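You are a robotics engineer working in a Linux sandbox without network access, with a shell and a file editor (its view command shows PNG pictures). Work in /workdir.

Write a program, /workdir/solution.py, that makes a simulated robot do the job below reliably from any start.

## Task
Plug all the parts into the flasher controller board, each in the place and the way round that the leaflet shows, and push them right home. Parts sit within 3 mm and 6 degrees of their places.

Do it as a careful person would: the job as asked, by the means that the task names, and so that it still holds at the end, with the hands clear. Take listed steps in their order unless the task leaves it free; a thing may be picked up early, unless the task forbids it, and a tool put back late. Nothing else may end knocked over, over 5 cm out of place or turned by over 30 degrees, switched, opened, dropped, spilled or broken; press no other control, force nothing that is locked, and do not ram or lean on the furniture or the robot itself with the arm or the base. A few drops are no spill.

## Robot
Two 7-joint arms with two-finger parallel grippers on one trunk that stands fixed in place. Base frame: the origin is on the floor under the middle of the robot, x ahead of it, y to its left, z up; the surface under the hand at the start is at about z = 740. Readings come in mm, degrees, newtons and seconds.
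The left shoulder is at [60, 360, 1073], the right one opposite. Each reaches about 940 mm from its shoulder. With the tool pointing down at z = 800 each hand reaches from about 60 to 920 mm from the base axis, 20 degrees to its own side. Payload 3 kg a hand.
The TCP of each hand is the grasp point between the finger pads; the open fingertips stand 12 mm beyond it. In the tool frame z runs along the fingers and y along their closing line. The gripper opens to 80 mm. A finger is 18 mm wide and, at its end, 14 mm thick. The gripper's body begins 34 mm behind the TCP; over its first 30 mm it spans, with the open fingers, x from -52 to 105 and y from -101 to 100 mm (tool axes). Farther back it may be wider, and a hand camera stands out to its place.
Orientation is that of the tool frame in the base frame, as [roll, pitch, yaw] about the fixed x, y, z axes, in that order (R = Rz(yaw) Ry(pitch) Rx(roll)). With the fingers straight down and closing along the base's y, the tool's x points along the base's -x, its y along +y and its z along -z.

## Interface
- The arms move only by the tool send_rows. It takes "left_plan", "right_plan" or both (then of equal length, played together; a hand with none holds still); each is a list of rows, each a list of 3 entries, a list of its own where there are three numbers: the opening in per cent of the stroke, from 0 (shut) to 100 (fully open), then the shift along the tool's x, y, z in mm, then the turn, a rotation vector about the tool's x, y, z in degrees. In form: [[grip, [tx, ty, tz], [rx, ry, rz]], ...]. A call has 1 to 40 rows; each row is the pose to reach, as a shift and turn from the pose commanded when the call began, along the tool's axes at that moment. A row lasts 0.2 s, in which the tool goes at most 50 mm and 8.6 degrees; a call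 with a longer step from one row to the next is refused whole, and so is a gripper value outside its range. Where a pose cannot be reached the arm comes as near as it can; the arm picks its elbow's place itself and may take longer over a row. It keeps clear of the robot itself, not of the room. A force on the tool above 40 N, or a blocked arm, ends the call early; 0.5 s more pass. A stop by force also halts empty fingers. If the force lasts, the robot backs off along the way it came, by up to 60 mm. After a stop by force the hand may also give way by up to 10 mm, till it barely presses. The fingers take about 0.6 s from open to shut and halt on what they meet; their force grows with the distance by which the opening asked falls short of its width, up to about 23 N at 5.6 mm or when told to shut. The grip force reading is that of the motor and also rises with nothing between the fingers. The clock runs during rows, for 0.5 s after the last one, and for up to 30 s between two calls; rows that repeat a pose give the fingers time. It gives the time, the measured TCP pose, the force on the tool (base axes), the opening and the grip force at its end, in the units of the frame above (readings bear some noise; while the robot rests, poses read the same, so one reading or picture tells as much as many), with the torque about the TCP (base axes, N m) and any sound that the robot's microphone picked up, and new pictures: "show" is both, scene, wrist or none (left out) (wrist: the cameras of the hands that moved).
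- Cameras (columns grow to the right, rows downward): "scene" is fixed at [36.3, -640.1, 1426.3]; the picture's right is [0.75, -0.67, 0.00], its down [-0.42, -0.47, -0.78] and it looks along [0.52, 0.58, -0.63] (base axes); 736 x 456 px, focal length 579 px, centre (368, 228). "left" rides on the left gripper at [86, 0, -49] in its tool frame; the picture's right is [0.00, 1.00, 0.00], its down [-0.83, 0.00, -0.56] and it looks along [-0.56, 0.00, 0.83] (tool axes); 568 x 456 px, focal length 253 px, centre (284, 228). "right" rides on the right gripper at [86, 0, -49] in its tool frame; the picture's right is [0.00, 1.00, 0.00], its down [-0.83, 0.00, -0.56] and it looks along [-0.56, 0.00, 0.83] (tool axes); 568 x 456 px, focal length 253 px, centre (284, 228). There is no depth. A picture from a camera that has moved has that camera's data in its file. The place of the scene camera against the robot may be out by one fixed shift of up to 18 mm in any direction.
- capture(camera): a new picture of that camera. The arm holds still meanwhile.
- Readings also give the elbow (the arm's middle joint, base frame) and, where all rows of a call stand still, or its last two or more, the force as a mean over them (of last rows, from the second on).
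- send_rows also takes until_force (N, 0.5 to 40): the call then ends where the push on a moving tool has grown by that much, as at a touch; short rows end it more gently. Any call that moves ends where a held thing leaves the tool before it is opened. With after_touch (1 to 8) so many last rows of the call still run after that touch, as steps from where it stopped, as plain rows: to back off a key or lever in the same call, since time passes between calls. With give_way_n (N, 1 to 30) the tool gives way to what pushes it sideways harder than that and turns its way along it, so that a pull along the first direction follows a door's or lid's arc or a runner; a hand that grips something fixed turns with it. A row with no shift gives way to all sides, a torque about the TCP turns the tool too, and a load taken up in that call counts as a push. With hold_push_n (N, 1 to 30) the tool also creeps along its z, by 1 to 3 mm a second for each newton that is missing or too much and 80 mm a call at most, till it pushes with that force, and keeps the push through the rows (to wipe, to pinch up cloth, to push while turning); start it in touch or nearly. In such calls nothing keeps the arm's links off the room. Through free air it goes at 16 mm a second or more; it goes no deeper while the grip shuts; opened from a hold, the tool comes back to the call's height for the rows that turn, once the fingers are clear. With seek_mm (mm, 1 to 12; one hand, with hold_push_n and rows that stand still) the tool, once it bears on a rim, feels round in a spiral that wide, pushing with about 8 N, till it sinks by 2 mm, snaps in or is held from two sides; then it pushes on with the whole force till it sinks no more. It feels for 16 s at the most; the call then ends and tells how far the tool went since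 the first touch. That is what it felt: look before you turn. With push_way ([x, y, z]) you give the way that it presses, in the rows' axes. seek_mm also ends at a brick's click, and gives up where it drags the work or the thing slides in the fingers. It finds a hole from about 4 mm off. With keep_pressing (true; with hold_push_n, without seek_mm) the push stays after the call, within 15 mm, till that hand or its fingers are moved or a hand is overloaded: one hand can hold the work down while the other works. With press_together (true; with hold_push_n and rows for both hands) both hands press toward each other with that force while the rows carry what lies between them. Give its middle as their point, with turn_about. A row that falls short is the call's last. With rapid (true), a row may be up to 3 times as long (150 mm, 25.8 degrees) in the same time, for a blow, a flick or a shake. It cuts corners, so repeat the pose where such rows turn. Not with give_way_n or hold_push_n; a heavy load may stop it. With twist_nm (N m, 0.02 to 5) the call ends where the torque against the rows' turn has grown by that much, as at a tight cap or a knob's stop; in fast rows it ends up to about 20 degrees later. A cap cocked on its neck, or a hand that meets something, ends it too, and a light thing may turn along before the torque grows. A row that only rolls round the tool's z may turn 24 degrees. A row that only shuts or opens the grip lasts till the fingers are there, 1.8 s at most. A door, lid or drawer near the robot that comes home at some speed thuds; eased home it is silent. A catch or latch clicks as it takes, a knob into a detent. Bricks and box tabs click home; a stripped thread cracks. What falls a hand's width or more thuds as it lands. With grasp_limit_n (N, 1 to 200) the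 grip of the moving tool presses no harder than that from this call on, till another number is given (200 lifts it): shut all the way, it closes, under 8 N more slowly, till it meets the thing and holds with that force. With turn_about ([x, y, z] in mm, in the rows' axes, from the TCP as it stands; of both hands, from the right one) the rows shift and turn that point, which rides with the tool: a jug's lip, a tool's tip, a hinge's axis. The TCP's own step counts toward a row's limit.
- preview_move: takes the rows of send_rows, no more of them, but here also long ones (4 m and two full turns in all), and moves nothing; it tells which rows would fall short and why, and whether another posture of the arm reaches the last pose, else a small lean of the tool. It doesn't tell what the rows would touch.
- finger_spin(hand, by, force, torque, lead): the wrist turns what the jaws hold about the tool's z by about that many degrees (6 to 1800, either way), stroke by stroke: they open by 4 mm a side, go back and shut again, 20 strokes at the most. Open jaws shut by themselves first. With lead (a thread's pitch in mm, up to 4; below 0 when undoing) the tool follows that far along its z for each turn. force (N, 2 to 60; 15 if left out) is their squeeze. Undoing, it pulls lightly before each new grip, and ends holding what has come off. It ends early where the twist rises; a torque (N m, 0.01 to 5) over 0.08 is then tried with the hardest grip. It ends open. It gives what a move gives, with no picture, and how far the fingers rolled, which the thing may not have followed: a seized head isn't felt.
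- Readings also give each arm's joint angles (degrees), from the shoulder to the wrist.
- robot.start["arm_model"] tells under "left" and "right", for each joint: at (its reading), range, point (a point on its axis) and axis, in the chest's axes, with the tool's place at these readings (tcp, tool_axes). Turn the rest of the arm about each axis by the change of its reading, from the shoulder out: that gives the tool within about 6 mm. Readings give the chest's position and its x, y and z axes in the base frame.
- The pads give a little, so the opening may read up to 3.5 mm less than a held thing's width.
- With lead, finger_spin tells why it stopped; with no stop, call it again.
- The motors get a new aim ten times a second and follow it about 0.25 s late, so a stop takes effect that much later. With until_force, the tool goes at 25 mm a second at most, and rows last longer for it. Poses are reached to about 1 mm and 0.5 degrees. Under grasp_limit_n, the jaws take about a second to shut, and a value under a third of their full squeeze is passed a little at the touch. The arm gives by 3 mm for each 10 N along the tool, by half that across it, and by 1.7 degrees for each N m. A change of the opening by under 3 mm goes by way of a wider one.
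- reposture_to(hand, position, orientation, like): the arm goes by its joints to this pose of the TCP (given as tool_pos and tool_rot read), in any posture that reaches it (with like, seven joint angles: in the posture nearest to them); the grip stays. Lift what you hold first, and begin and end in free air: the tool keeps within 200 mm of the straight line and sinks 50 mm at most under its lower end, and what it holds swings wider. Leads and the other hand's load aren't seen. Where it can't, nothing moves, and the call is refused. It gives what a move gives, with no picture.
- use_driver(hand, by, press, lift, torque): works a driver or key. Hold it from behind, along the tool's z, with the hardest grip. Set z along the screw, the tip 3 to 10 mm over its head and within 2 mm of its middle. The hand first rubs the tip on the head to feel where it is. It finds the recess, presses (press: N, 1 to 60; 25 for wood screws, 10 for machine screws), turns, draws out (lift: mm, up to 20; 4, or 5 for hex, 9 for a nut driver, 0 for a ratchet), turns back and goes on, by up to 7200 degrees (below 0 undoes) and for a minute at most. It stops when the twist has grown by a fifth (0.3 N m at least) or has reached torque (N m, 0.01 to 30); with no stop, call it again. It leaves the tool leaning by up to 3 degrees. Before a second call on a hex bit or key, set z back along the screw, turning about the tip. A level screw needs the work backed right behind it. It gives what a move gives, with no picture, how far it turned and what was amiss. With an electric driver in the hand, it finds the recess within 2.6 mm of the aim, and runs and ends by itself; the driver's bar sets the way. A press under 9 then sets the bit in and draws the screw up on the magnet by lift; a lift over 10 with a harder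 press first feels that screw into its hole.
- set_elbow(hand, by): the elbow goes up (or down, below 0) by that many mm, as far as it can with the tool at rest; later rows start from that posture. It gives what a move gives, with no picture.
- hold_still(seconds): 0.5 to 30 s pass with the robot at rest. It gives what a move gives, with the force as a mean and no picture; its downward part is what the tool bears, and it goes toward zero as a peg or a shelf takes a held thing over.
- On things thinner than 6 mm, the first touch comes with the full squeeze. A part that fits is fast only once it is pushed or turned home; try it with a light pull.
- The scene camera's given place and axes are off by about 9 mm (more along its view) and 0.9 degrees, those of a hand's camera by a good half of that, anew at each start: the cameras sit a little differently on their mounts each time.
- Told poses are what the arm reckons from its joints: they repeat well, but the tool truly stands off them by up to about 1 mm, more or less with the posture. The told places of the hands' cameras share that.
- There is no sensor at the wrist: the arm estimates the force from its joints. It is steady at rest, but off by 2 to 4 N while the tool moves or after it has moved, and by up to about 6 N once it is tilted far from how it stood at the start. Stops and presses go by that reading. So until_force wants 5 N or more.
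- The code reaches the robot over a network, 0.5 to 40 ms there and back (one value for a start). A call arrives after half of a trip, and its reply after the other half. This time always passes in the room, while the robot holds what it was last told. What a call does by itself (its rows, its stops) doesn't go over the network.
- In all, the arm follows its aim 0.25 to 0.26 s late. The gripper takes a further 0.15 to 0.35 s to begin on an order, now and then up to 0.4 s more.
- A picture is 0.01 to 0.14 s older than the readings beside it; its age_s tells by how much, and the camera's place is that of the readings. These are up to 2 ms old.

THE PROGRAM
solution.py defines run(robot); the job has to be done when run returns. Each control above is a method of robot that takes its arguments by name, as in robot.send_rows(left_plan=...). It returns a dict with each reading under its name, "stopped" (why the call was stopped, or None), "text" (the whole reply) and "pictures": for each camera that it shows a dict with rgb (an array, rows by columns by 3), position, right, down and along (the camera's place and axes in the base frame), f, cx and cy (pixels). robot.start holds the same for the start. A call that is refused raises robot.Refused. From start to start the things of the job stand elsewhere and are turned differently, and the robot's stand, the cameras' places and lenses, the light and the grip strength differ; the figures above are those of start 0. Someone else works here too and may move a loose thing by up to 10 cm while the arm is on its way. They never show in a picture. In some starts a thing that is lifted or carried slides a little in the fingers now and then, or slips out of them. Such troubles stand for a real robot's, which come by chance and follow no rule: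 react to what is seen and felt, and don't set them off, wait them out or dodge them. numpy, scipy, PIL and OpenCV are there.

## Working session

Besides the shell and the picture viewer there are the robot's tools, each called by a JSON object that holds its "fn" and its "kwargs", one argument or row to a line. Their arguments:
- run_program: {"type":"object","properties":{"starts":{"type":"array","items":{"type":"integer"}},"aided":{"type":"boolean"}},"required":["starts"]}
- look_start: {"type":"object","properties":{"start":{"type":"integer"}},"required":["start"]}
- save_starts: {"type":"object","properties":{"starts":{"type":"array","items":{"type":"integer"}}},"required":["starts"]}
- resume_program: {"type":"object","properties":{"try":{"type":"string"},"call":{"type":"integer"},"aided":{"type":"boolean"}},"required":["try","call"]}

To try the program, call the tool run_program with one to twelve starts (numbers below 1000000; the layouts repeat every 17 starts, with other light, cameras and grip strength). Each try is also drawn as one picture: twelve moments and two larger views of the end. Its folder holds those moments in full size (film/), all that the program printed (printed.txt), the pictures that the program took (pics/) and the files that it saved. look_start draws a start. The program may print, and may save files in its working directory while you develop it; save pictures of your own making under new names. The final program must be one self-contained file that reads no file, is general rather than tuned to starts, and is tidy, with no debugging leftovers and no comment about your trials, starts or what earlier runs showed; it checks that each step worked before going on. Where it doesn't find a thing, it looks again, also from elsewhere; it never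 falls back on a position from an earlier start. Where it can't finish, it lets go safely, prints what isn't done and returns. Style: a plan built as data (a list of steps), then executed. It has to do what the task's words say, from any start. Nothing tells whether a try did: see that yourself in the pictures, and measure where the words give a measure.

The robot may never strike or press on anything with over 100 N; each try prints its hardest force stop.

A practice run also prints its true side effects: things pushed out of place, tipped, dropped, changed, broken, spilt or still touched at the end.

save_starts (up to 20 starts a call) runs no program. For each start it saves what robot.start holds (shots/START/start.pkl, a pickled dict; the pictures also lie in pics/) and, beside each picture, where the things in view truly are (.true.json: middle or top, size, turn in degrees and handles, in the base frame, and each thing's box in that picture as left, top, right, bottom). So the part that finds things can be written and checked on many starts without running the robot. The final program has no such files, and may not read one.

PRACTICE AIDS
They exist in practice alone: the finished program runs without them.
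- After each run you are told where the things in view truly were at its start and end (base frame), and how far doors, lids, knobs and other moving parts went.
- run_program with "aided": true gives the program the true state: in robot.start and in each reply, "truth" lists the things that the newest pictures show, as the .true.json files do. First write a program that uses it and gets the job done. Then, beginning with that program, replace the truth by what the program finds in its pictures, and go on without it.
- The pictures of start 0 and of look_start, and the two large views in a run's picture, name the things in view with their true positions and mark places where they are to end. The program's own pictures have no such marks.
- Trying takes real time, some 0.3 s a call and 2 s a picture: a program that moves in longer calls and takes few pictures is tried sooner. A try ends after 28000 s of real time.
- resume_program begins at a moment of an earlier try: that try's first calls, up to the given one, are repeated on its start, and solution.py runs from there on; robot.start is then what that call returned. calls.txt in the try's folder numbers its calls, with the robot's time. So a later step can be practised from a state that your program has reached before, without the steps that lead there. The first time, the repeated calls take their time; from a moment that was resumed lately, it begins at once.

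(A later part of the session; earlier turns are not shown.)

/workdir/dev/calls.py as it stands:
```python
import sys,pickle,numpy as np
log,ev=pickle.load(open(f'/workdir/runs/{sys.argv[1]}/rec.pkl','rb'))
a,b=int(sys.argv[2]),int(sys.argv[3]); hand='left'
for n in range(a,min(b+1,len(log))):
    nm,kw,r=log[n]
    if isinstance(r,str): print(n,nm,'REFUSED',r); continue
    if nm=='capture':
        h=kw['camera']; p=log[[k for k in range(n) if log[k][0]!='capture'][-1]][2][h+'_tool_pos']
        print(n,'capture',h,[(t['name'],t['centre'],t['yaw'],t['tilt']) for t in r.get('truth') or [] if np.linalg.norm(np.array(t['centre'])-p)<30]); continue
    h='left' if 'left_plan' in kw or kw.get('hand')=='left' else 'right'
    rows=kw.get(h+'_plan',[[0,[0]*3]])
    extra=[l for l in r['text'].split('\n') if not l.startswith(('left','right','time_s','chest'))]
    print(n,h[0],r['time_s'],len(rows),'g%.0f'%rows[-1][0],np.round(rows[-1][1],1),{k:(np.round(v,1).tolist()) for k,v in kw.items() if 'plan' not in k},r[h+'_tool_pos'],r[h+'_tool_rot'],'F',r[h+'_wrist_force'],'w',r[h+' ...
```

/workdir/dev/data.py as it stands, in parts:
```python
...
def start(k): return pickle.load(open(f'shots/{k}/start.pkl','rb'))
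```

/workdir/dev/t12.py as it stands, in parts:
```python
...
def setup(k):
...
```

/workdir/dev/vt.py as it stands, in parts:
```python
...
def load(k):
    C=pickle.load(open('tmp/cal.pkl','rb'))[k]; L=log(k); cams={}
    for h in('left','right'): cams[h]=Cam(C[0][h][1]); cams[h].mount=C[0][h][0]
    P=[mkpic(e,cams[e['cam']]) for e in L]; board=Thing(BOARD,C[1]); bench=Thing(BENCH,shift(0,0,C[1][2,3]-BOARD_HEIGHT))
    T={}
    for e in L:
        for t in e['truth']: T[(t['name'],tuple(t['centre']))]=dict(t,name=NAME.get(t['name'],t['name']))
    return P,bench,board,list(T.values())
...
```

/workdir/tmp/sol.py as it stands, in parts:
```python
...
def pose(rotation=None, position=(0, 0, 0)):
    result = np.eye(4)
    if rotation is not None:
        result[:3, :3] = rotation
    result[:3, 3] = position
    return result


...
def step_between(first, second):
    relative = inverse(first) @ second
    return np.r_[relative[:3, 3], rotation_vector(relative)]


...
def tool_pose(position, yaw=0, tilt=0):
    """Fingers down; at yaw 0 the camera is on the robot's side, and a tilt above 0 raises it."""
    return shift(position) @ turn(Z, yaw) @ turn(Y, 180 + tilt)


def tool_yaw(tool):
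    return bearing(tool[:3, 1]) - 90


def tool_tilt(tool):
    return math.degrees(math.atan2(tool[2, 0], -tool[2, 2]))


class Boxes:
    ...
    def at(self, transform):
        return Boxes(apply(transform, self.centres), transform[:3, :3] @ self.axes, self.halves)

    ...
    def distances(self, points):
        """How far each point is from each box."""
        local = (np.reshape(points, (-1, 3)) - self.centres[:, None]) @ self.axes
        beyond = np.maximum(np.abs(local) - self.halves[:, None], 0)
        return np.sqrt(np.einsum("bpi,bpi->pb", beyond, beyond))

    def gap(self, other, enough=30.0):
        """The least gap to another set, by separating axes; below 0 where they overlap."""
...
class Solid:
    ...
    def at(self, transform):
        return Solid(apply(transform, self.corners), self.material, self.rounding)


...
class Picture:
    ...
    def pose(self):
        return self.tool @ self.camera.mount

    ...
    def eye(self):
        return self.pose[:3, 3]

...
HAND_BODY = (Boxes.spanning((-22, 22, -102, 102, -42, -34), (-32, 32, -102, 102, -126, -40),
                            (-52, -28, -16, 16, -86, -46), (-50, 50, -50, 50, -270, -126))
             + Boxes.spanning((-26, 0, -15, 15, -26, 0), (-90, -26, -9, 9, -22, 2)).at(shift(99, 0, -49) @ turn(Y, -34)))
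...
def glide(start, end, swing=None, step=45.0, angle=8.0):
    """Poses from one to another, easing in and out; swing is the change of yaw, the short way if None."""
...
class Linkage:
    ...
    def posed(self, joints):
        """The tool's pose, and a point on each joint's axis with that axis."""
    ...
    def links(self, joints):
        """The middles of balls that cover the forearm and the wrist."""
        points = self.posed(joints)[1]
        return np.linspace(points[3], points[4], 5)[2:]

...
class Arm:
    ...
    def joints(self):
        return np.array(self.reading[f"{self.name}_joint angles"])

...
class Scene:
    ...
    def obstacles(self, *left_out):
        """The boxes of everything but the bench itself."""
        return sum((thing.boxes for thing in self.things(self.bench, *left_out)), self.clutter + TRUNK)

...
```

View /workdir/tmp/a.png

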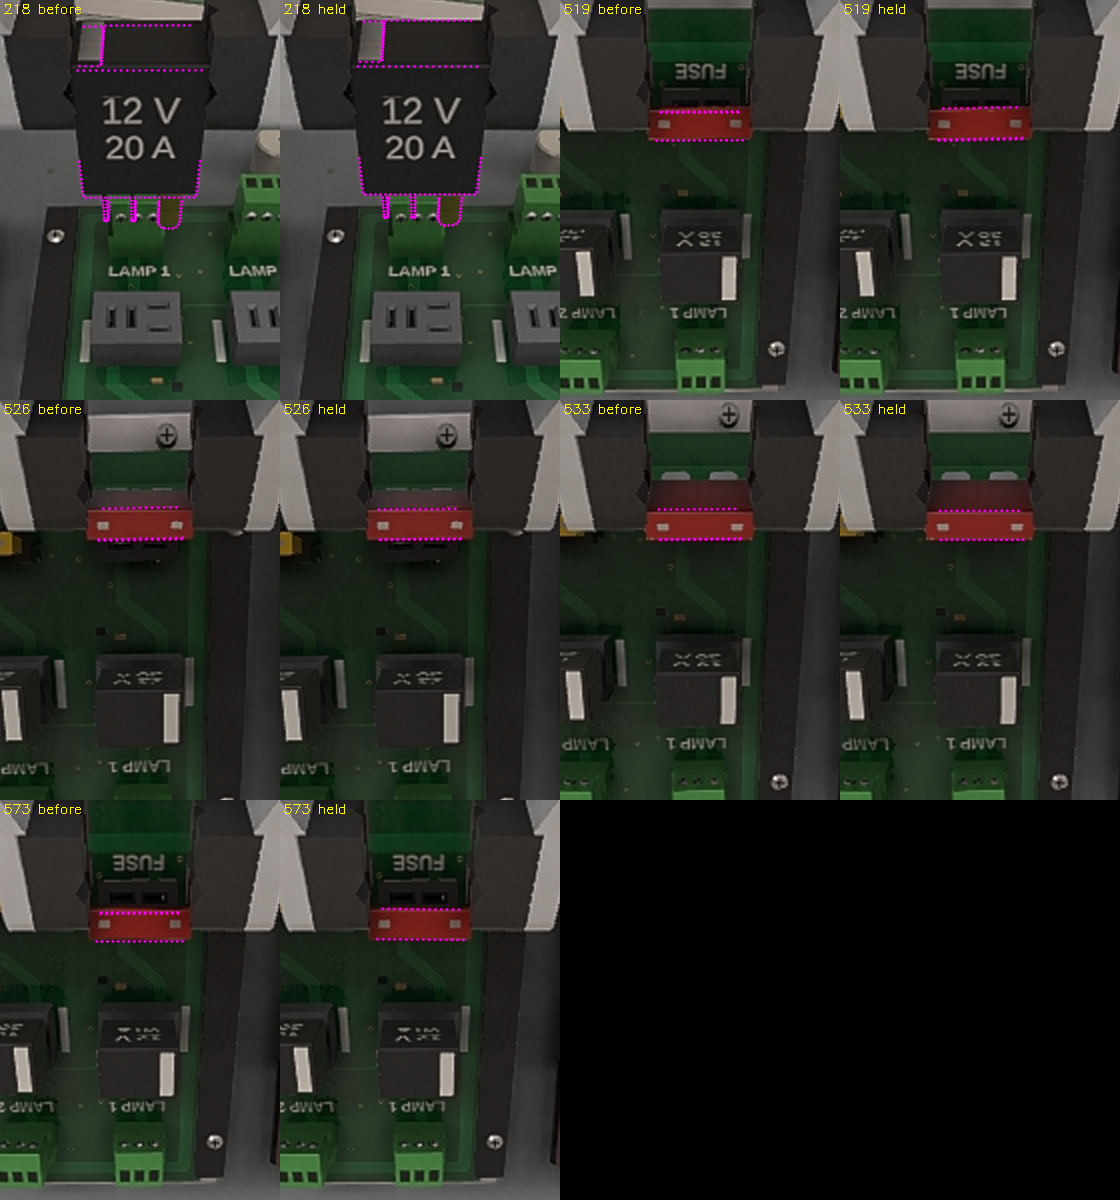

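```bash
cd /workdir && grep -v '^$' runs/012_start2/printed.txt | cut -c1-200 | head -n 32
```

```text
[32]   looked 14 missing [] last ('timer card', array([ 575., -123.,  769.]), np.float64(0.66))
[32] stock 13 0.98 0.95 0.92 0.89 0.87 0.87 0.86 0.86 0.85 0.84 0.84 0.75 0.66 []
[34] 12 V IN [ 649. -194.  752.] up 1.0 r>(-267,15|-0,15 w22+9)
orange plug for 12 V IN: it isn't where it was
[43]   looked 3 missing [] last ('orange plug', array([ 690., -138.,  747.]), np.float64(0.91))
[45] 12 V IN [ 690. -138.  747.] up 0.0 r~(-270,-0|-45,0 w22+9)
[47]   look [-0.2  0.8 -0.2] merit 0.98 lead 1.9 calls 1
[53]   held [-0.3  0.1 -0.4] [ 0.2  0.2 -0. ] sup 0.47
[59]   look [-1.5  0.3 -0.2] merit 0.99 lead 1.8 calls 1
[61] 12 V IN [ 677. -114.  747.] up 0.0 r~(-45,-0|-45,0 w22+9)
[63]   look [ 0.5 -0.1 -0.1] merit 0.99 lead 1.8 calls 1
[69]   held [-0.4  0.3 -1. ] [-0.2  1.2  0.3] sup 0.34
[75]   look [-1.  -0.3 -0.2] merit 0.98 lead 1.8 calls 1
[77] 12 V IN [ 678. -114.  747.] up 0.0 r~(-226,-0|-225,-1 w22+9)
[79]   look [-1.   2.2 -0.1] merit 0.88 lead 4.4 calls 1
[85]   held [ 1.6  0.1 -1. ] [ 0.5 -1.7 -0.4] sup 0.46
[91]   look [-0.3  0.8 -0.1] merit 0.89 lead 4.4 calls 1
[93] 12 V IN [ 678. -113.  747.] up 0.0 r~(-45,-15|-45,-14 w22+9)
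[95]   look [ 0.6 -2.   0.2] merit 0.97 lead 1.9 calls 1
[101]   held [-0.7  0.4 -0.3] [-0.  -0.6 -0. ] sup 0.45
[107]   look [-1.6 -0.1  0.1] merit 0.99 lead 1.9 calls 1
[109] 12 V IN [ 676. -114.  747.] up -0.0 r~(-225,-36|-225,54 w22+9)
[111]   look [-0.8  1.7 -0.1] merit 0.92 lead 4.7 calls 1
[117]   held [ 0.3  0.1 -1. ] [ 0.1  1.3 -0.1] sup 0.31
[123]   look [-0.7  0.8  0.2] merit 0.92 lead 3.5 calls 1
[125] 12 V IN [ 710. -177.  752.] up 1.0 r>(45,-0|90,-0 w14+9)
[127]   look [1.4 0.2 0. ] merit 0.90 lead 3.5 calls 1
[133]   held [ 0.6  0.1 -0.9] [-0.2  0.3  0.1] sup 0.16
[137]   push True off [0.2 0.1 0.5] snap
[140]   seat True [ 0.3 -0.   0.1 -0.   0.3 -0.1] merit 0.64 calls 1
[142] LAMP 1 [647. 216. 752.] up 1.0 l>(10,-0|-0,1 w16+9)
[144]   look [-0.3  0.2 -0. ] merit 0.95 lead 4.8 calls 1
```

```bash
cd /workdir && python3 dev/calls.py 012_start3 262 266 90 | cut -c1-330; echo; python3 dev/calls.py 012_start3 305 308 90| cut -c1-330; echo; python3 dev/calls.py 012_start3 269 272 90| cut -c1-330; echo;  python3 dev/calls.py 012_start3 152 161 160| cut -c1-420; echo; python3 dev/calls.py 012_start2 261 263 160| cut -c1-420;  python3 dev/calls.py 012_start2 586 589 200| cut -c1-420
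```

```text
262 capture right []
263 r 522.7 2 g35 [-9.2 -0.  10.7] {} [528.5, -94.6, 788.0] [-179.9, -42.0, -44.9] F [1.3, 0.9, 1.4] w 28.2 []
264 r 526.1 15 g35 [-25.2   0.   26.9] {'until_force': 6.0} [528.4, -94.3, 755.3] [180.0, -42.0, -45.4] F [-1.6, 1.3, 0.2] w 28.2 ['stopped in row 14 (right hand): the force on the tool changed by as much as was asked; the']
265 r 527.4 4 g35 [ 33.5   0.  -37.2] {} [528.2, -94.0, 804.9] [-179.9, -42.0, -45.4] F [-0.2, -0.3, 1.3] w 28.2 []
266 r 532.0 20 g35 [343.7 418.4 -21.1] {} [400.7, -559.3, 1052.2] [-179.8, 0.1, 179.9] F [-0.1, 1.7, 0.3] w 28.2 []

305 capture right []
306 r 607.0 2 g35 [-8.2 -0.4 12.7] {} [526.3, -46.2, 788.1] [-180.0, -41.9, -44.0] F [-0.4, 2.3, 2.9] w 28.2 []
307 r 610.3 15 g35 [-24.6  -0.5  27.5] {'until_force': 6.0} [527.3, -45.8, 755.2] [-180.0, -41.9, -43.9] F [0.0, -0.4, 2.2] w 28.2 ['stopped in row 14 (right hand): the force on the tool changed by as much as was asked; the']
308 r 611.7 4 g35 [ 33.4  -0.  -37.2] {} [527.0, -45.9, 805.0] [179.8, -42.3, -43.6] F [-0.3, 0.9, -0.4] w 28.2 []

269 capture right []
270 r 538.8 2 g35 [-10.1   0.4  13.6] {} [527.8, -93.6, 787.8] [179.2, -42.3, -44.5] F [-0.5, 0.8, 0.8] w 28.2 []
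271 r 542.4 15 g35 [-23.9  -0.3  27.4] {'until_force': 6.0} [529.2, -94.1, 754.9] [179.9, -41.8, -45.0] F [-1.2, 0.0, -0.4] w 28.2 ['stopped in row 15 (right hand): the force on the tool changed by as much as was asked; the']
272 r 543.1 1 g35 [ 0.3  0.  -0.3] {} [529.3, -94.3, 754.9] [179.9, -41.8, -45.0] F [-1.2, 0.5, -0.6] w 28.2 []

152 l 303.3 2 g0 [ 0.5  0.1 18.5] {} [683.5, 10.8, 820.2] [-179.5, -0.1, -179.6] F [1.2, -0.8, 2.2] w 22.4 []
153 l 307.5 19 g0 [-0.4 -0.2 18.5] {'until_force': 8.0} [684.7, 10.8, 808.3] [179.9, 0.4, -179.7] F [-1.1, -2.7, 0.6] w 22.4 ["stopped in row 18 (left hand): the force on the tool changed by as much as was asked; the commanded pose now lies on the row's line, as far along as the tool go"]
154 l 314.3 2 g0 [0. 0. 0.] {'hold_push_n': 22.0, 'seek_mm': 3, 'push_way': [0.0, -0.0, 1.0]} [682.8, 11.8, 806.5] [-178.8, 1.6, -179.9] F [-1.3, -1.3, 2.9] w 22.4 ['the left tool went since the first touch: [-1.9, 1.2, -1.7]', 'stopped in row 2 (left hand): it sank and bears again, or is held from two sides; the commanded pose is now the measured one']
155 l 315.5 3 g0 [ -0.7  -0.5 -25. ] {} [682.5, 12.0, 831.1] [-178.8, 1.7, -179.8] F [1.5, -0.9, -0.8] w 22.4 []
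156 l 316.6 3 g0 [ -2.   -2.1 -22.5] {} [684.5, 10.0, 853.8] [-179.4, 0.3, -179.8] F [-1.4, -0.9, 0.1] w 22.4 []
157 capture left [('relay', [685.0, 9.0, 837.0], -90.0, 3)]
158 l 317.9 2 g0 [ 0.8  1.2 15.5] {} [683.0, 11.5, 838.6] [179.3, -1.0, 179.7] F [0.6, -2.1, 1.3] w 22.4 []
159 l 318.8 2 g0 [-1.1 -0.7 18.3] {} [684.5, 11.1, 820.1] [179.9, -1.4, 179.7] F [-0.8, -3.4, 0.8] w 22.4 []
160 l 322.7 19 g0 [ 0.3 -0.1 18.8] {'until_force': 8.0} [684.2, 11.1, 808.9] [179.7, -0.7, -179.7] F [-0.7, -2.3, 1.6] w 22.4 ["stopped in row 17 (left hand): the force on the tool changed by as much as was asked; the commanded pose now lies on the row's line, as far along as the tool go"]
161 l 330.7 2 g0 [0. 0. 0.] {'hold_push_n': 22.0, 'seek_mm': 3, 'push_way': [-0.0, -0.0, 1.0]} [686.7, 10.8, 802.9] [179.9, -2.1, -179.9] F [-1.3, -1.0, 2.9] w 22.4 ['the left tool went since the first touch: [2.1, -0.1, -5.6]', 'heard: snap', 'stopped in row 2 (left hand): it sank and bears again, or is held from two sides; the commanded pose is now the measured one']

261 l 522.2 2 g0 [-4.5 -0.2 17.8] {} [537.5, 126.1, 822.7] [-179.8, -14.0, 179.7] F [-0.1, 0.9, -1.2] w 22.3 []
262 l 526.2 19 g0 [-4.5  0.1 18.3] {'until_force': 8.0} [537.8, 126.4, 810.2] [-179.5, -14.3, -180.0] F [0.1, 0.4, -0.5] w 22.3 ["stopped in row 17 (left hand): the force on the tool changed by as much as was asked; the commanded pose now lies on the row's line, as far along as the tool go"]
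263 l 535.5 2 g0 [0. 0. 0.] {'hold_push_n': 22.0, 'seek_mm': 3, 'push_way': [-0.2, 0.0, 1.0]} [541.4, 125.6, 806.9] [179.6, -15.4, -179.6] F [-0.5, 0.7, -0.7] w 22.3 ['the left tool went since the first touch: [3.2, -0.6, -3.2]', 'stopped in row 2 (left hand): it sank and bears again, or is held from two sides; the commanded pose is now the measured one']
586 l 1235.8 2 g0 [0. 0. 0.] {} [483.1, 219.8, 854.2] [179.5, -58.0, -38.3] F [2.6, -2.1, 0.6] w 0.0 ['stops so far: 2, the hardest at 40 N']
587 l 1240.8 22 g0 [10.2  1.2  8.3] {} [492.5, 211.4, 858.4] [179.7, -4.0, 160.8] F [-0.2, 1.8, -0.8] w 0.0 ['stops so far: 2, the hardest at 40 N']
588 l 1242.0 3 g0 [-0.4 -0.8 -0.4] {} [492.7, 210.2, 858.6] [-180.0, -0.1, 150.4] F [2.1, 0.6, -0.6] w 0.0 ['stops so far: 2, the hardest at 40 N']
589 l 1248.1 28 g0 [ 0.   0.2 64.8] {'until_force': 22.0} [493.2, 210.4, 800.5] [-179.9, 0.5, 150.0] F [-2.4, 0.9, 17.9] w 0.0 ['stops so far: 2, the hardest at 40 N']
```

```bash
cd /workdir && cat > dev/p1.py <<'EOF'
from t12 import *
def why(arm,joints,path,obs):
    L=arm.linkage
    for k,target in enumerate(path):
        before=joints
        for _ in range(3):
            tool,points,axes=L.posed(joints)
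            miss=np.r_[(target[:3,3]-tool[:3,3])/1000,cv2.Rodrigues(target[:3,:3]@tool[:3,:3].T)[0].ravel()]
            S=np.c_[np.cross(axes,tool[:3,3]-points)/1000,axes]; joints=joints+np.degrees(S@np.linalg.solve(S.T@S+1e-6*np.eye(6),miss))
        spare=np.minimum(joints-L.limits[:,0],L.limits[:,1]-joints); d=obs.distances(L.links(joints)).min()
        if np.abs(miss).max()>.002 or np.abs(joints-before).max()>24 or spare.min()<4 or joints[3]<26 or d<70:
            return f'{k}/{len(path)} {joints.round()} step {np.abs(joints-before).max():.0f} miss {np.abs(miss).max():.3f} link {d:.0f}'
    return f'ok {joints.round()}'
log,_=pickle.load(open('runs/012_start4/rec.pkl','rb')); r=[e[2] for e in log[:307] if e[0]=='send_rows'][-1]
sc,arms=setup(4); arm=arms[1]; arm.reading.update(r); print(arm.joints,arm.tool[:3,3],tool_yaw(arm.tool),tool_tilt(arm.tool)); obs=sc.obstacles()+arm.keep_out
for g in [arm.parking]+[pose(arm.tool[:3,:3],(x,y,1030)) for x in(450,540) for y in(-300,arm.tool[1,3])]: print(why(arm,arm.joints,glide(arm.tool,g),obs))
sc,arms=setup(6); obs=sc.obstacles()
for arm in arms:
    for yaw in(0,-45,-90,90):
        g=tool_pose((339,59,805),yaw*arm.side); print(arm.name,yaw,why(arm,arm.joints,glide(arm.tool,g),obs),(HAND_BODY.at(g)).gap(obs))
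EOF
timeout 300 python3 dev/p1.py
```

```text
[104.8  66.5 -60.7 105.3 -50.7  11.6 -52.4] [530.4 166.9 839.3] -179.71004420467716 64.10003428947684
0/25 [107.  68. -65. 109. -55.   3. -49.] step 9 miss 0.000 link 58
0/13 [107.  66. -64. 110. -52.   9. -50.] step 4 miss 0.000 link 53
0/6 [107.  64. -62. 107. -51.  12. -54.] step 3 miss 0.000 link 52
0/13 [107.  66. -64. 109. -52.   9. -51.] step 4 miss 0.000 link 56
0/6 [105.  64. -61. 106. -51.  12. -54.] step 3 miss 0.000 link 60
left 0 8/14 [ -4. -19.  33. 169.  21.  29.   9.] step 6 miss 0.000 link 59 30.0
left -45 8/14 [  1. -18.  26. 169.  17.  29. -18.] step 6 miss 0.000 link 67 30.0
left -90 6/14 [ -2. -28.  14. 170.  10.  37. -43.] step 5 miss 0.000 link 105 30.0
left 90 7/14 [-15. -27.  39. 169.  29.  36.  49.] step 12 miss 0.000 link 57 30.0
right 0 7/16 [ -5. -27.  30. 167.  21.  38.   5.] step 6 miss 0.000 link 65 30.0
right -45 8/16 [  1. -21.  29. 166.  18.  34. -12.] step 5 miss 0.000 link 55 30.0
right -90 8/16 [  6. -20.  24. 166.  14.  33. -35.] step 5 miss 0.000 link 62 30.0
right 90 6/16 [-15. -32.  32. 167.  25.  44.  34.] step 11 miss 0.000 link 66 30.0
```

```bash
cd /workdir && timeout 580 python3 dev/h1.py 012_start3 58 94 174 235 252 276 2>&1 | cut -c1-130; cd dev; timeout 100 python3 -c "
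from v1 import *
for r in ['012_start2','012_start3']:
    job,R=setup(r); print([step_between(a.camera.told,a.camera.mount) for a in job.arms])
for k in range(17):
    s=start(k); print(s['left_tool_pos'],s['right_tool_pos'],end='; ')
"
```

```text
41 orange plug prior [-7.4 -0.2 10.4] fit [-8.2 -0.1  9.4] true [-8.6 -1.7  9.6] (-90.0, 1)
58 green plug prior [ 0.1  0.2 12.5] fit [-1.6  0.1 11.3] true [-1.1 -0.1 10.9] (-90.0, 0)
76 green plug prior [ 0.8 -0.2 13. ] fit [-0.2  0.2 12.1] true [ 0.1 -1.6 12.9] (-91.0, 1)
94 green plug prior [-0.8  0.  11.6] fit [-1.8 -0.  11.4] true [-2.1 -1.5 11.6] (-90.0, 0)
115 timer card prior [ 1.2  0.  13.8] fit [-0.4 -0.1 13.4] true [-1.3 -0.2 12.3] (-90.0, 1)
134 relay prior [ 2.4  0.  16.8] fit [ 2.6 -0.1 17.3] true [ 2.3 -0.9 17.8] (-90.0, 1)
150 relay prior [-0.4  0.  17.2] fit [-0.8 -0.1 17. ] true [ 0.1 -0.6 16.6] (-91.0, 0)
157 relay prior [-0.8 -0.1 17. ] fit [-1.3 -0.3 16.9] true [-0.7 -1.  16.9] (-90.0, 3)
174 relay prior [-0.8  0.  14.4] fit [-2.6  0.  13.6] true [-3.9  0.1 13.3] (-90.0, 1)
191 relay prior [ 6.7 -0.  17.6] fit [ 6.3 -0.1 17.8] true [ 5.1 -0.7 19.2] (-90.0, 0)
208 knob prior [0.5 0.  7.4] fit [-0.1 -0.4  6.2] true [-0.4 -0.2  6.5] (-124.0, 2)
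235 buzzer prior [-0.4 -0.  10.8] fit [-0.3  0.  10.4] true [-1.5  0.6 10.8] (-89.0, 1)
252 blue fuse prior [ 3.3 -0.   9.9] fit [ 2.4  0.1 10.5] true [ 2.3 -0.6  9.8] (-136.0, 88)
276 blue fuse prior [-1.1 -0.  15.7] fit [-2.2 -0.  14.5] true [-2.8 -0.1 14. ] (91.0, 1)
295 yellow fuse prior [ 0.9 -0.  12.3] fit [-0.4 -0.2 12.2] true [-1.2 -1.1 11.8] (-134.0, 88)
318 yellow fuse prior [-3.5 -0.  15.2] fit [-3.5 -0.  15.5] true [-4.   0.8 16.4] (90.0, 1)
[array([ 0.42, -5.97,  2.56,  0.34, -0.24,  0.34]), array([ 0.51, -0.25, -9.91, -0.23,  0.42, -0.09])]
[array([ 0.24, -2.54, -2.3 , -0.19, -0.22,  0.16]), array([ 0.75, -2.24, -1.27,  0.25,  0.44, -0.45])]
[595.1, 197.3, 1043.4] [592.2, -313.8, 1072.4]; [510.6, 147.9, 1054.1] [629.6, -300.7, 1007.9]; [593.8, 301.4, 1061.5] [490.0, -200.9, 1091.3]; [478.2, 82.7, 1052.9] [535.0, -315.9, 1024.3]; [525.7, 301.8, 1083.4] [623.1, -118.8, 1055.2]; [500.0, 164.8, 1000.8] [484.5, -302.3, 1050.2]; [590.9, 309.3, 1051.6] [656.1, -237.6, 1029.8]; [651.2, 131.9, 1027.6] [567.7, -349.0, 1006.2]; [415.0, 321.4, 1094.2] [482.5, -51.4, 1031.4]; [538.4, 268.9, 1053.4] [554.6, -197.3, 1046.6]; [657.5, 165.1, 1030.5] [475.3, -205.0, 1051.5]; [546.3, 184.6, 1081.0] [499.9, -229.9, 1036.2]; [523.6, 216.2, 1062.1] [578.1, -362.2, 1031.6]; [529.5, 310.7, 1046.1] [629.2, -181.4, 1040.1]; [558.7, 156.5, 1024.1] [500.4, -365.2, 1043.0]; [478.5, 228.5, 1012.7] [465.2, -237.5, 1049.1]; [506.3, 262.5, 1090.0] [519.7, -222.9, 1053.9]; 
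```

```bash
cd /workdir && ls && wc -l src/* dev/* && cat dev/build.sh && cat src/a_geometry.py src/b_shapes.py
```

```text
dev
pics
runs
shots
solution.py
src
start0
tmp
   166 src/a_geometry.py
   145 src/b_shapes.py
   125 src/c_kit.py
   251 src/d_vision.py
   169 src/e_scene.py
   255 src/f_parts.py
   179 src/g_arm.py
   289 src/h_plan.py
   229 src/i_look.py
   247 src/j_job.py
    64 dev/ba.py
    49 dev/base.py
     2 dev/build.sh
    13 dev/calls.py
    26 dev/d1.py
    12 dev/d2.py
     8 dev/d3.py
    10 dev/d4.py
    15 dev/d5.py
    19 dev/d6.py
    20 dev/d7.py
     4 dev/data.py
    23 dev/e1.py
    36 dev/e2.py
    42 dev/e3.py
    18 dev/e4.py
    19 dev/h1.py
    20 dev/handm.py
    28 dev/iktest.py
    14 dev/ins.py
    17 dev/mont.py
    16 dev/ortho.py
    20 dev/p1.py
    35 dev/q.py
    59 dev/rec.py
    38 dev/refine.py
    24 dev/rp.py
    21 dev/s1.py
    24 dev/s2.py
    10 dev/s3.py
    17 dev/show.py
    22 dev/sweep.py
    10 dev/t1.py
    10 dev/t10.py
    13 dev/t11.py
    34 dev/t12.py
    10 dev/t13.py
    16 dev/t14.py
    19 dev/t15.py
    12 dev/t16.py
    10 dev/t2.py
    20 dev/t3.py
    12 dev/t4.py
    13 dev/t5.py
    17 dev/t6.py
    19 dev/t7.py
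    36 dev/t8.py
    15 dev/t9.py
    31 dev/v1.py
    83 dev/vt.py
    17 dev/x1.py
    19 dev/x2.py
  3216 total
#!/bin/bash
cd /workdir && cat src/*.py > tmp/sol.py && if [ "$1" = install ]; then cat tmp/sol.py $2 > solution.py; fi
"""Plugs the thirteen parts into the flasher controller board, in the leaflet's order.

Lengths are in mm and angles in degrees; a pose is a 4 x 4 matrix.
"""
import contextlib
import copy
import functools
import itertools
import math
from dataclasses import dataclass, field, replace

import cv2
import numpy as np
from scipy.optimize import least_squares
from scipy.spatial import ConvexHull
from scipy.spatial.transform import Rotation

# ----------------------------------------------------------------------------------------------
# Geometry
# ----------------------------------------------------------------------------------------------

X, Y, Z = np.eye(3)


def pose(rotation=None, position=(0, 0, 0)):
    result = np.eye(4)
    if rotation is not None:
        result[:3, :3] = rotation
    result[:3, 3] = position
    return result


def shift(*position):
    return pose(position=np.ravel(position))


def rotation_by(vector):
    """The rotation matrix of a rotation vector."""
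    return cv2.Rodrigues(np.radians(np.asarray(vector, float)))[0]


def rotation_vector(rotation):
    return Rotation.from_matrix(rotation[:3, :3]).as_rotvec(degrees=True)


def turn(axis, angle):
    return pose(rotation_by(axis * angle))


def inverse(transform):
    back = transform[:3, :3].T
    return pose(back, -back @ transform[:3, 3])


def apply(transform, points):
    return np.asarray(points, float) @ transform[:3, :3].T + transform[:3, 3]


def nudged(transform, step):
    """The pose after a step (shift and rotation vector) along its own axes."""
    return transform @ pose(rotation_by(step[3:]), step[:3])


def step_between(first, second):
    relative = inverse(first) @ second
    return np.r_[relative[:3, 3], rotation_vector(relative)]


def adjoint(transform):
    """Takes a small step along a frame's own axes to the frame in which its pose is given."""
    rotation = transform[:3, :3]
    lever = np.radians(np.cross(transform[:3, 3], rotation.T).T)
    return np.block([[rotation, lever], [np.zeros((3, 3)), rotation]])


def unit(vectors):
    return vectors / (np.linalg.norm(vectors, axis=-1, keepdims=True) + 1e-12)


def dot(first, second):
    return np.sum(first * second, axis=-1)


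def distance(first, second):
    return float(np.linalg.norm(first[:3, 3] - second[:3, 3]))


def wrap(angle):
    return (angle + 180) % 360 - 180


def bearing(vector):
    return math.degrees(math.atan2(vector[1], vector[0]))


def angle_between(first, second):
    return math.degrees(math.acos(np.clip(first @ second, -1, 1)))


def tool_pose(position, yaw=0, tilt=0):
    """Fingers down; at yaw 0 the camera is on the robot's side, and a tilt above 0 raises it."""
    return shift(position) @ turn(Z, yaw) @ turn(Y, 180 + tilt)


def tool_yaw(tool):
    return bearing(tool[:3, 1]) - 90


def tool_tilt(tool):
    return math.degrees(math.atan2(tool[2, 0], -tool[2, 2]))


class Boxes:
    """A set of oriented boxes, for collision tests."""

    def __init__(self, centres=(), axes=(), halves=()):
        self.centres = np.reshape(centres, (-1, 3))
        self.axes = np.reshape(axes, (-1, 3, 3))
        self.halves = np.reshape(halves, (-1, 3))

    @classmethod
    def spanning(cls, *spans):
        """Boxes along the axes, each given as (x0, x1, y0, y1, z0, z1)."""
        spans = np.reshape(spans, (-1, 3, 2)).astype(float)
        return cls(spans.mean(2), np.tile(np.eye(3), (len(spans), 1, 1)), np.ptp(spans, axis=2) / 2)

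    def at(self, transform):
        return Boxes(apply(transform, self.centres), transform[:3, :3] @ self.axes, self.halves)

    def __add__(self, other):
        return Boxes(np.vstack([self.centres, other.centres]), np.vstack([self.axes, other.axes]),
                     np.vstack([self.halves, other.halves]))

    @property
    def lowest(self):
        return np.min(self.centres[:, 2] - dot(np.abs(self.axes[:, 2]), self.halves))

    def only(self, chosen):
        return Boxes(self.centres[chosen], self.axes[chosen], self.halves[chosen])

    def within(self, point, radius):
        return self.only(self.distances(point)[0] < radius)

    def distances(self, points):
        """How far each point is from each box."""
        local = (np.reshape(points, (-1, 3)) - self.centres[:, None]) @ self.axes
        beyond = np.maximum(np.abs(local) - self.halves[:, None], 0)
        return np.sqrt(np.einsum("bpi,bpi->pb", beyond, beyond))

    def gap(self, other, enough=30.0):
        """The least gap to another set, by separating axes; below 0 where they overlap."""
        reach = np.linalg.norm(self.halves, axis=1)[:, None] + enough
        mine, theirs = np.nonzero(other.distances(self.centres) < reach)
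        if not len(mine):
            return enough
        a, b = self.axes[mine].transpose(0, 2, 1), other.axes[theirs].transpose(0, 2, 1)
        crossed = np.cross(a[:, :, None], b[:, None]).reshape(-1, 9, 3)
        length = np.linalg.norm(crossed, axis=2, keepdims=True)
        crossed = np.where(length > 1e-3, crossed / (length + 1e-9), a[:, :1])
        ways = np.concatenate([a, b, crossed], axis=1)
        apart = np.abs(ways @ (other.centres[theirs] - self.centres[mine])[:, :, None])
        apart -= np.abs(ways @ self.axes[mine]) @ self.halves[mine][:, :, None]
        apart -= np.abs(ways @ other.axes[theirs]) @ other.halves[theirs][:, :, None]
        return min(enough, float(apart.max(axis=1).min()))




# ----------------------------------------------------------------------------------------------
# Shapes
# ----------------------------------------------------------------------------------------------

# Each material's colour where the bench looks (140, 140, 140), and how widely its shade varies.
PALETTE = {
    "bench": (140, 140, 140, 0.12), "black": (44, 42, 41, 0.35), "white": (205, 195, 182, 0.25),
    "metal": (150, 144, 138, 0.45), "grey": (93, 91, 90, 0.3), "pink": (204, 147, 149, 0.3),
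    "laminate": (40, 84, 48, 0.3), "green": (62, 112, 56, 0.35), "orange": (170, 85, 36, 0.35),
    "red": (172, 50, 44, 0.3), "yellow": (207, 165, 42, 0.3), "blue": (52, 82, 156, 0.3),
    "navy": (45, 56, 100, 0.3), "teal": (47, 81, 112, 0.3), "brass": (100, 84, 44, 0.5),
    "cream": (175, 160, 130, 0.3), "tape": (195, 168, 65, 0.2), "shadow": (100, 100, 100, 0.2),
    "unknown": (90, 90, 90, 1.0),
}
MATERIAL = {name: number for number, name in enumerate(PALETTE)}


class Solid:
    """A convex body of one material, its edges rounded by a radius."""

    def __init__(self, corners, material, rounding=0.0):
        self.corners, self.material, self.rounding = np.array(corners, float), material, rounding
        hull = ConvexHull(self.corners)
        planes, face = np.unique(hull.equations.round(5) + 0.0, axis=0, return_inverse=True)
        self.normals, self.offsets = planes[:, :3], -planes[:, 3]
        self.edges = [(*np.intersect1d(hull.simplices[a], hull.simplices[b]), face[a], face[b])
                      for a, others in enumerate(hull.neighbors) for b in others if face[a] < face[b]]
        self.low, self.high = self.corners.min(0), self.corners.max(0)
        self.centre, self.radius = (self.low + self.high) / 2, np.linalg.norm(self.high - self.low) / 2

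    def at(self, transform):
        return Solid(apply(transform, self.corners), self.material, self.rounding)


def block(x, y, z, material, rounding=0.0):
    """A box; each extent is a pair of bounds, or a width about 0."""
    spans = [span if np.ndim(span) else (-span / 2, span / 2) for span in (x, y, z)]
    return Solid(list(itertools.product(*spans)), material, rounding)


def about(middle, width):
    return middle - width / 2, middle + width / 2


def drum(radii, heights, material, sides=24):
    """A round body about z, with a radius for each height."""
    angles = np.linspace(0, 2 * np.pi, sides, endpoint=False)
    return Solid([(radius * math.cos(a), radius * math.sin(a), z)
                  for radius, z in zip(itertools.cycle(radii), heights) for a in angles], material)


def mark(x, y, z, material):
    """A patch of colour, or the mouth of a hole, on a face that looks up."""
    return block(x, y, (z - 0.05, z + 0.05), material)


def blade(width, length, material):
    """A flat contact that hangs from the origin, broad along x, with a tapered end."""
    outline = [(width / 2, 0), (width / 2, 1.5 - length), (width / 2 - 1, -length)]
    return Solid([(side * x, y, z) for x, z in outline for side in (-1, 1) for y in (-0.4, 0.4)], material)


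class Model:
    """Solids that belong together, with points spread along their edges."""

    def __init__(self, solids, spacing=1.0):
        self.solids = solids
        self.corners = np.vstack([solid.corners for solid in solids])
        self.centre = (self.corners.min(0) + self.corners.max(0)) / 2
        self.radius = np.linalg.norm(self.corners - self.centre, axis=1).max()
        self.materials = np.array([MATERIAL[solid.material] for solid in solids] + [-1])
        bulky = [solid for solid in solids if min(solid.high - solid.low) > 0.5]
        self.boxes = Boxes.spanning(*(np.c_[solid.low, solid.high] for solid in bulky))
        rows = []
        for number, solid in enumerate(solids):
            for first, second, face, other in solid.edges:
                start, way = solid.corners[first], solid.corners[second] - solid.corners[first]
                length = np.linalg.norm(way)
                count = min(max(round(length / spacing), 1), 40)
                rows += [(*(start + way * (k + 0.5) / count), *(way / length), *solid.normals[face],
                          *solid.normals[other], min(length / count, spacing), solid.rounding, number)
                         for k in range(count if length > 0.5 else 0)]
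        self.edge_points = np.array(rows)

    def cast(self, eyes, rays):
        """For rays of unit length: how far each goes, the solid it meets (or -1) and the normal there."""
        eyes = np.broadcast_to(eyes, rays.shape)
        depth, met, normal = np.full(len(rays), np.inf), np.full(len(rays), -1), np.zeros(rays.shape)
        ahead = dot(self.centre - eyes, rays)
        close = np.flatnonzero(dot(self.centre - eyes, self.centre - eyes) - ahead ** 2 < self.radius ** 2)
        if not len(close):
            return depth, met, normal
        eyes, rays = eyes[close], rays[close]
        eye_along, eye_square = dot(eyes, rays), dot(eyes, eyes)
        for number, solid in enumerate(self.solids):
            centre = solid.centre
            miss = centre @ centre - 2 * eyes @ centre + eye_square - (rays @ centre - eye_along) ** 2
            some = np.flatnonzero(miss < solid.radius ** 2)
            if not len(some):
                continue
            slope = solid.normals @ rays[some].T + 1e-12
            cut = (solid.offsets[:, None] - solid.normals @ eyes[some].T) / slope
            enter, leave = np.where(slope < 0, cut, -np.inf), np.where(slope > 0, cut, np.inf).min(0)
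            near = enter.max(0)
            hit = (near > 0) & (near < leave) & (near < depth[close[some]])
            index = close[some[hit]]
            depth[index], met[index], normal[index] = near[hit], number, solid.normals[enter[:, hit].argmax(0)]
        return depth, met, normal


@dataclass(eq=False)
class Thing:
    """A model at a pose; doubt is the covariance of a step along the pose's own axes."""
    model: Model
    pose: np.ndarray
    doubt: np.ndarray = None

    @property
    def centre(self):
        return apply(self.pose, self.model.centre)

    @property
    def boxes(self):
        return self.model.boxes.at(self.pose)


def doubt_of(where, sigmas, frame=None):
    """A pose's covariance, from deviations along a frame's axes: the base's, put at the pose, if none."""
    frame = shift(where[:3, 3]) if frame is None else frame
    spread = adjoint(inverse(where) @ frame) * np.asarray(sigmas, float)
    return spread @ spread.T


def cast(things, eye, rays):
    """How far rays go among things, and the material (-1 for none) and normal that they meet."""
    depth, material, normal = np.full(len(rays), np.inf), np.full(len(rays), -1), np.zeros(rays.shape)
    for thing in things:
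        rotation = thing.pose[:3, :3]
        reached, met, facing = thing.model.cast((eye - thing.pose[:3, 3]) @ rotation, rays @ rotation)
        nearer = reached < depth
        depth[nearer], material[nearer] = reached[nearer], thing.model.materials[met[nearer]]
        normal[nearer] = facing[nearer] @ rotation.T
    return depth, material, normal
```

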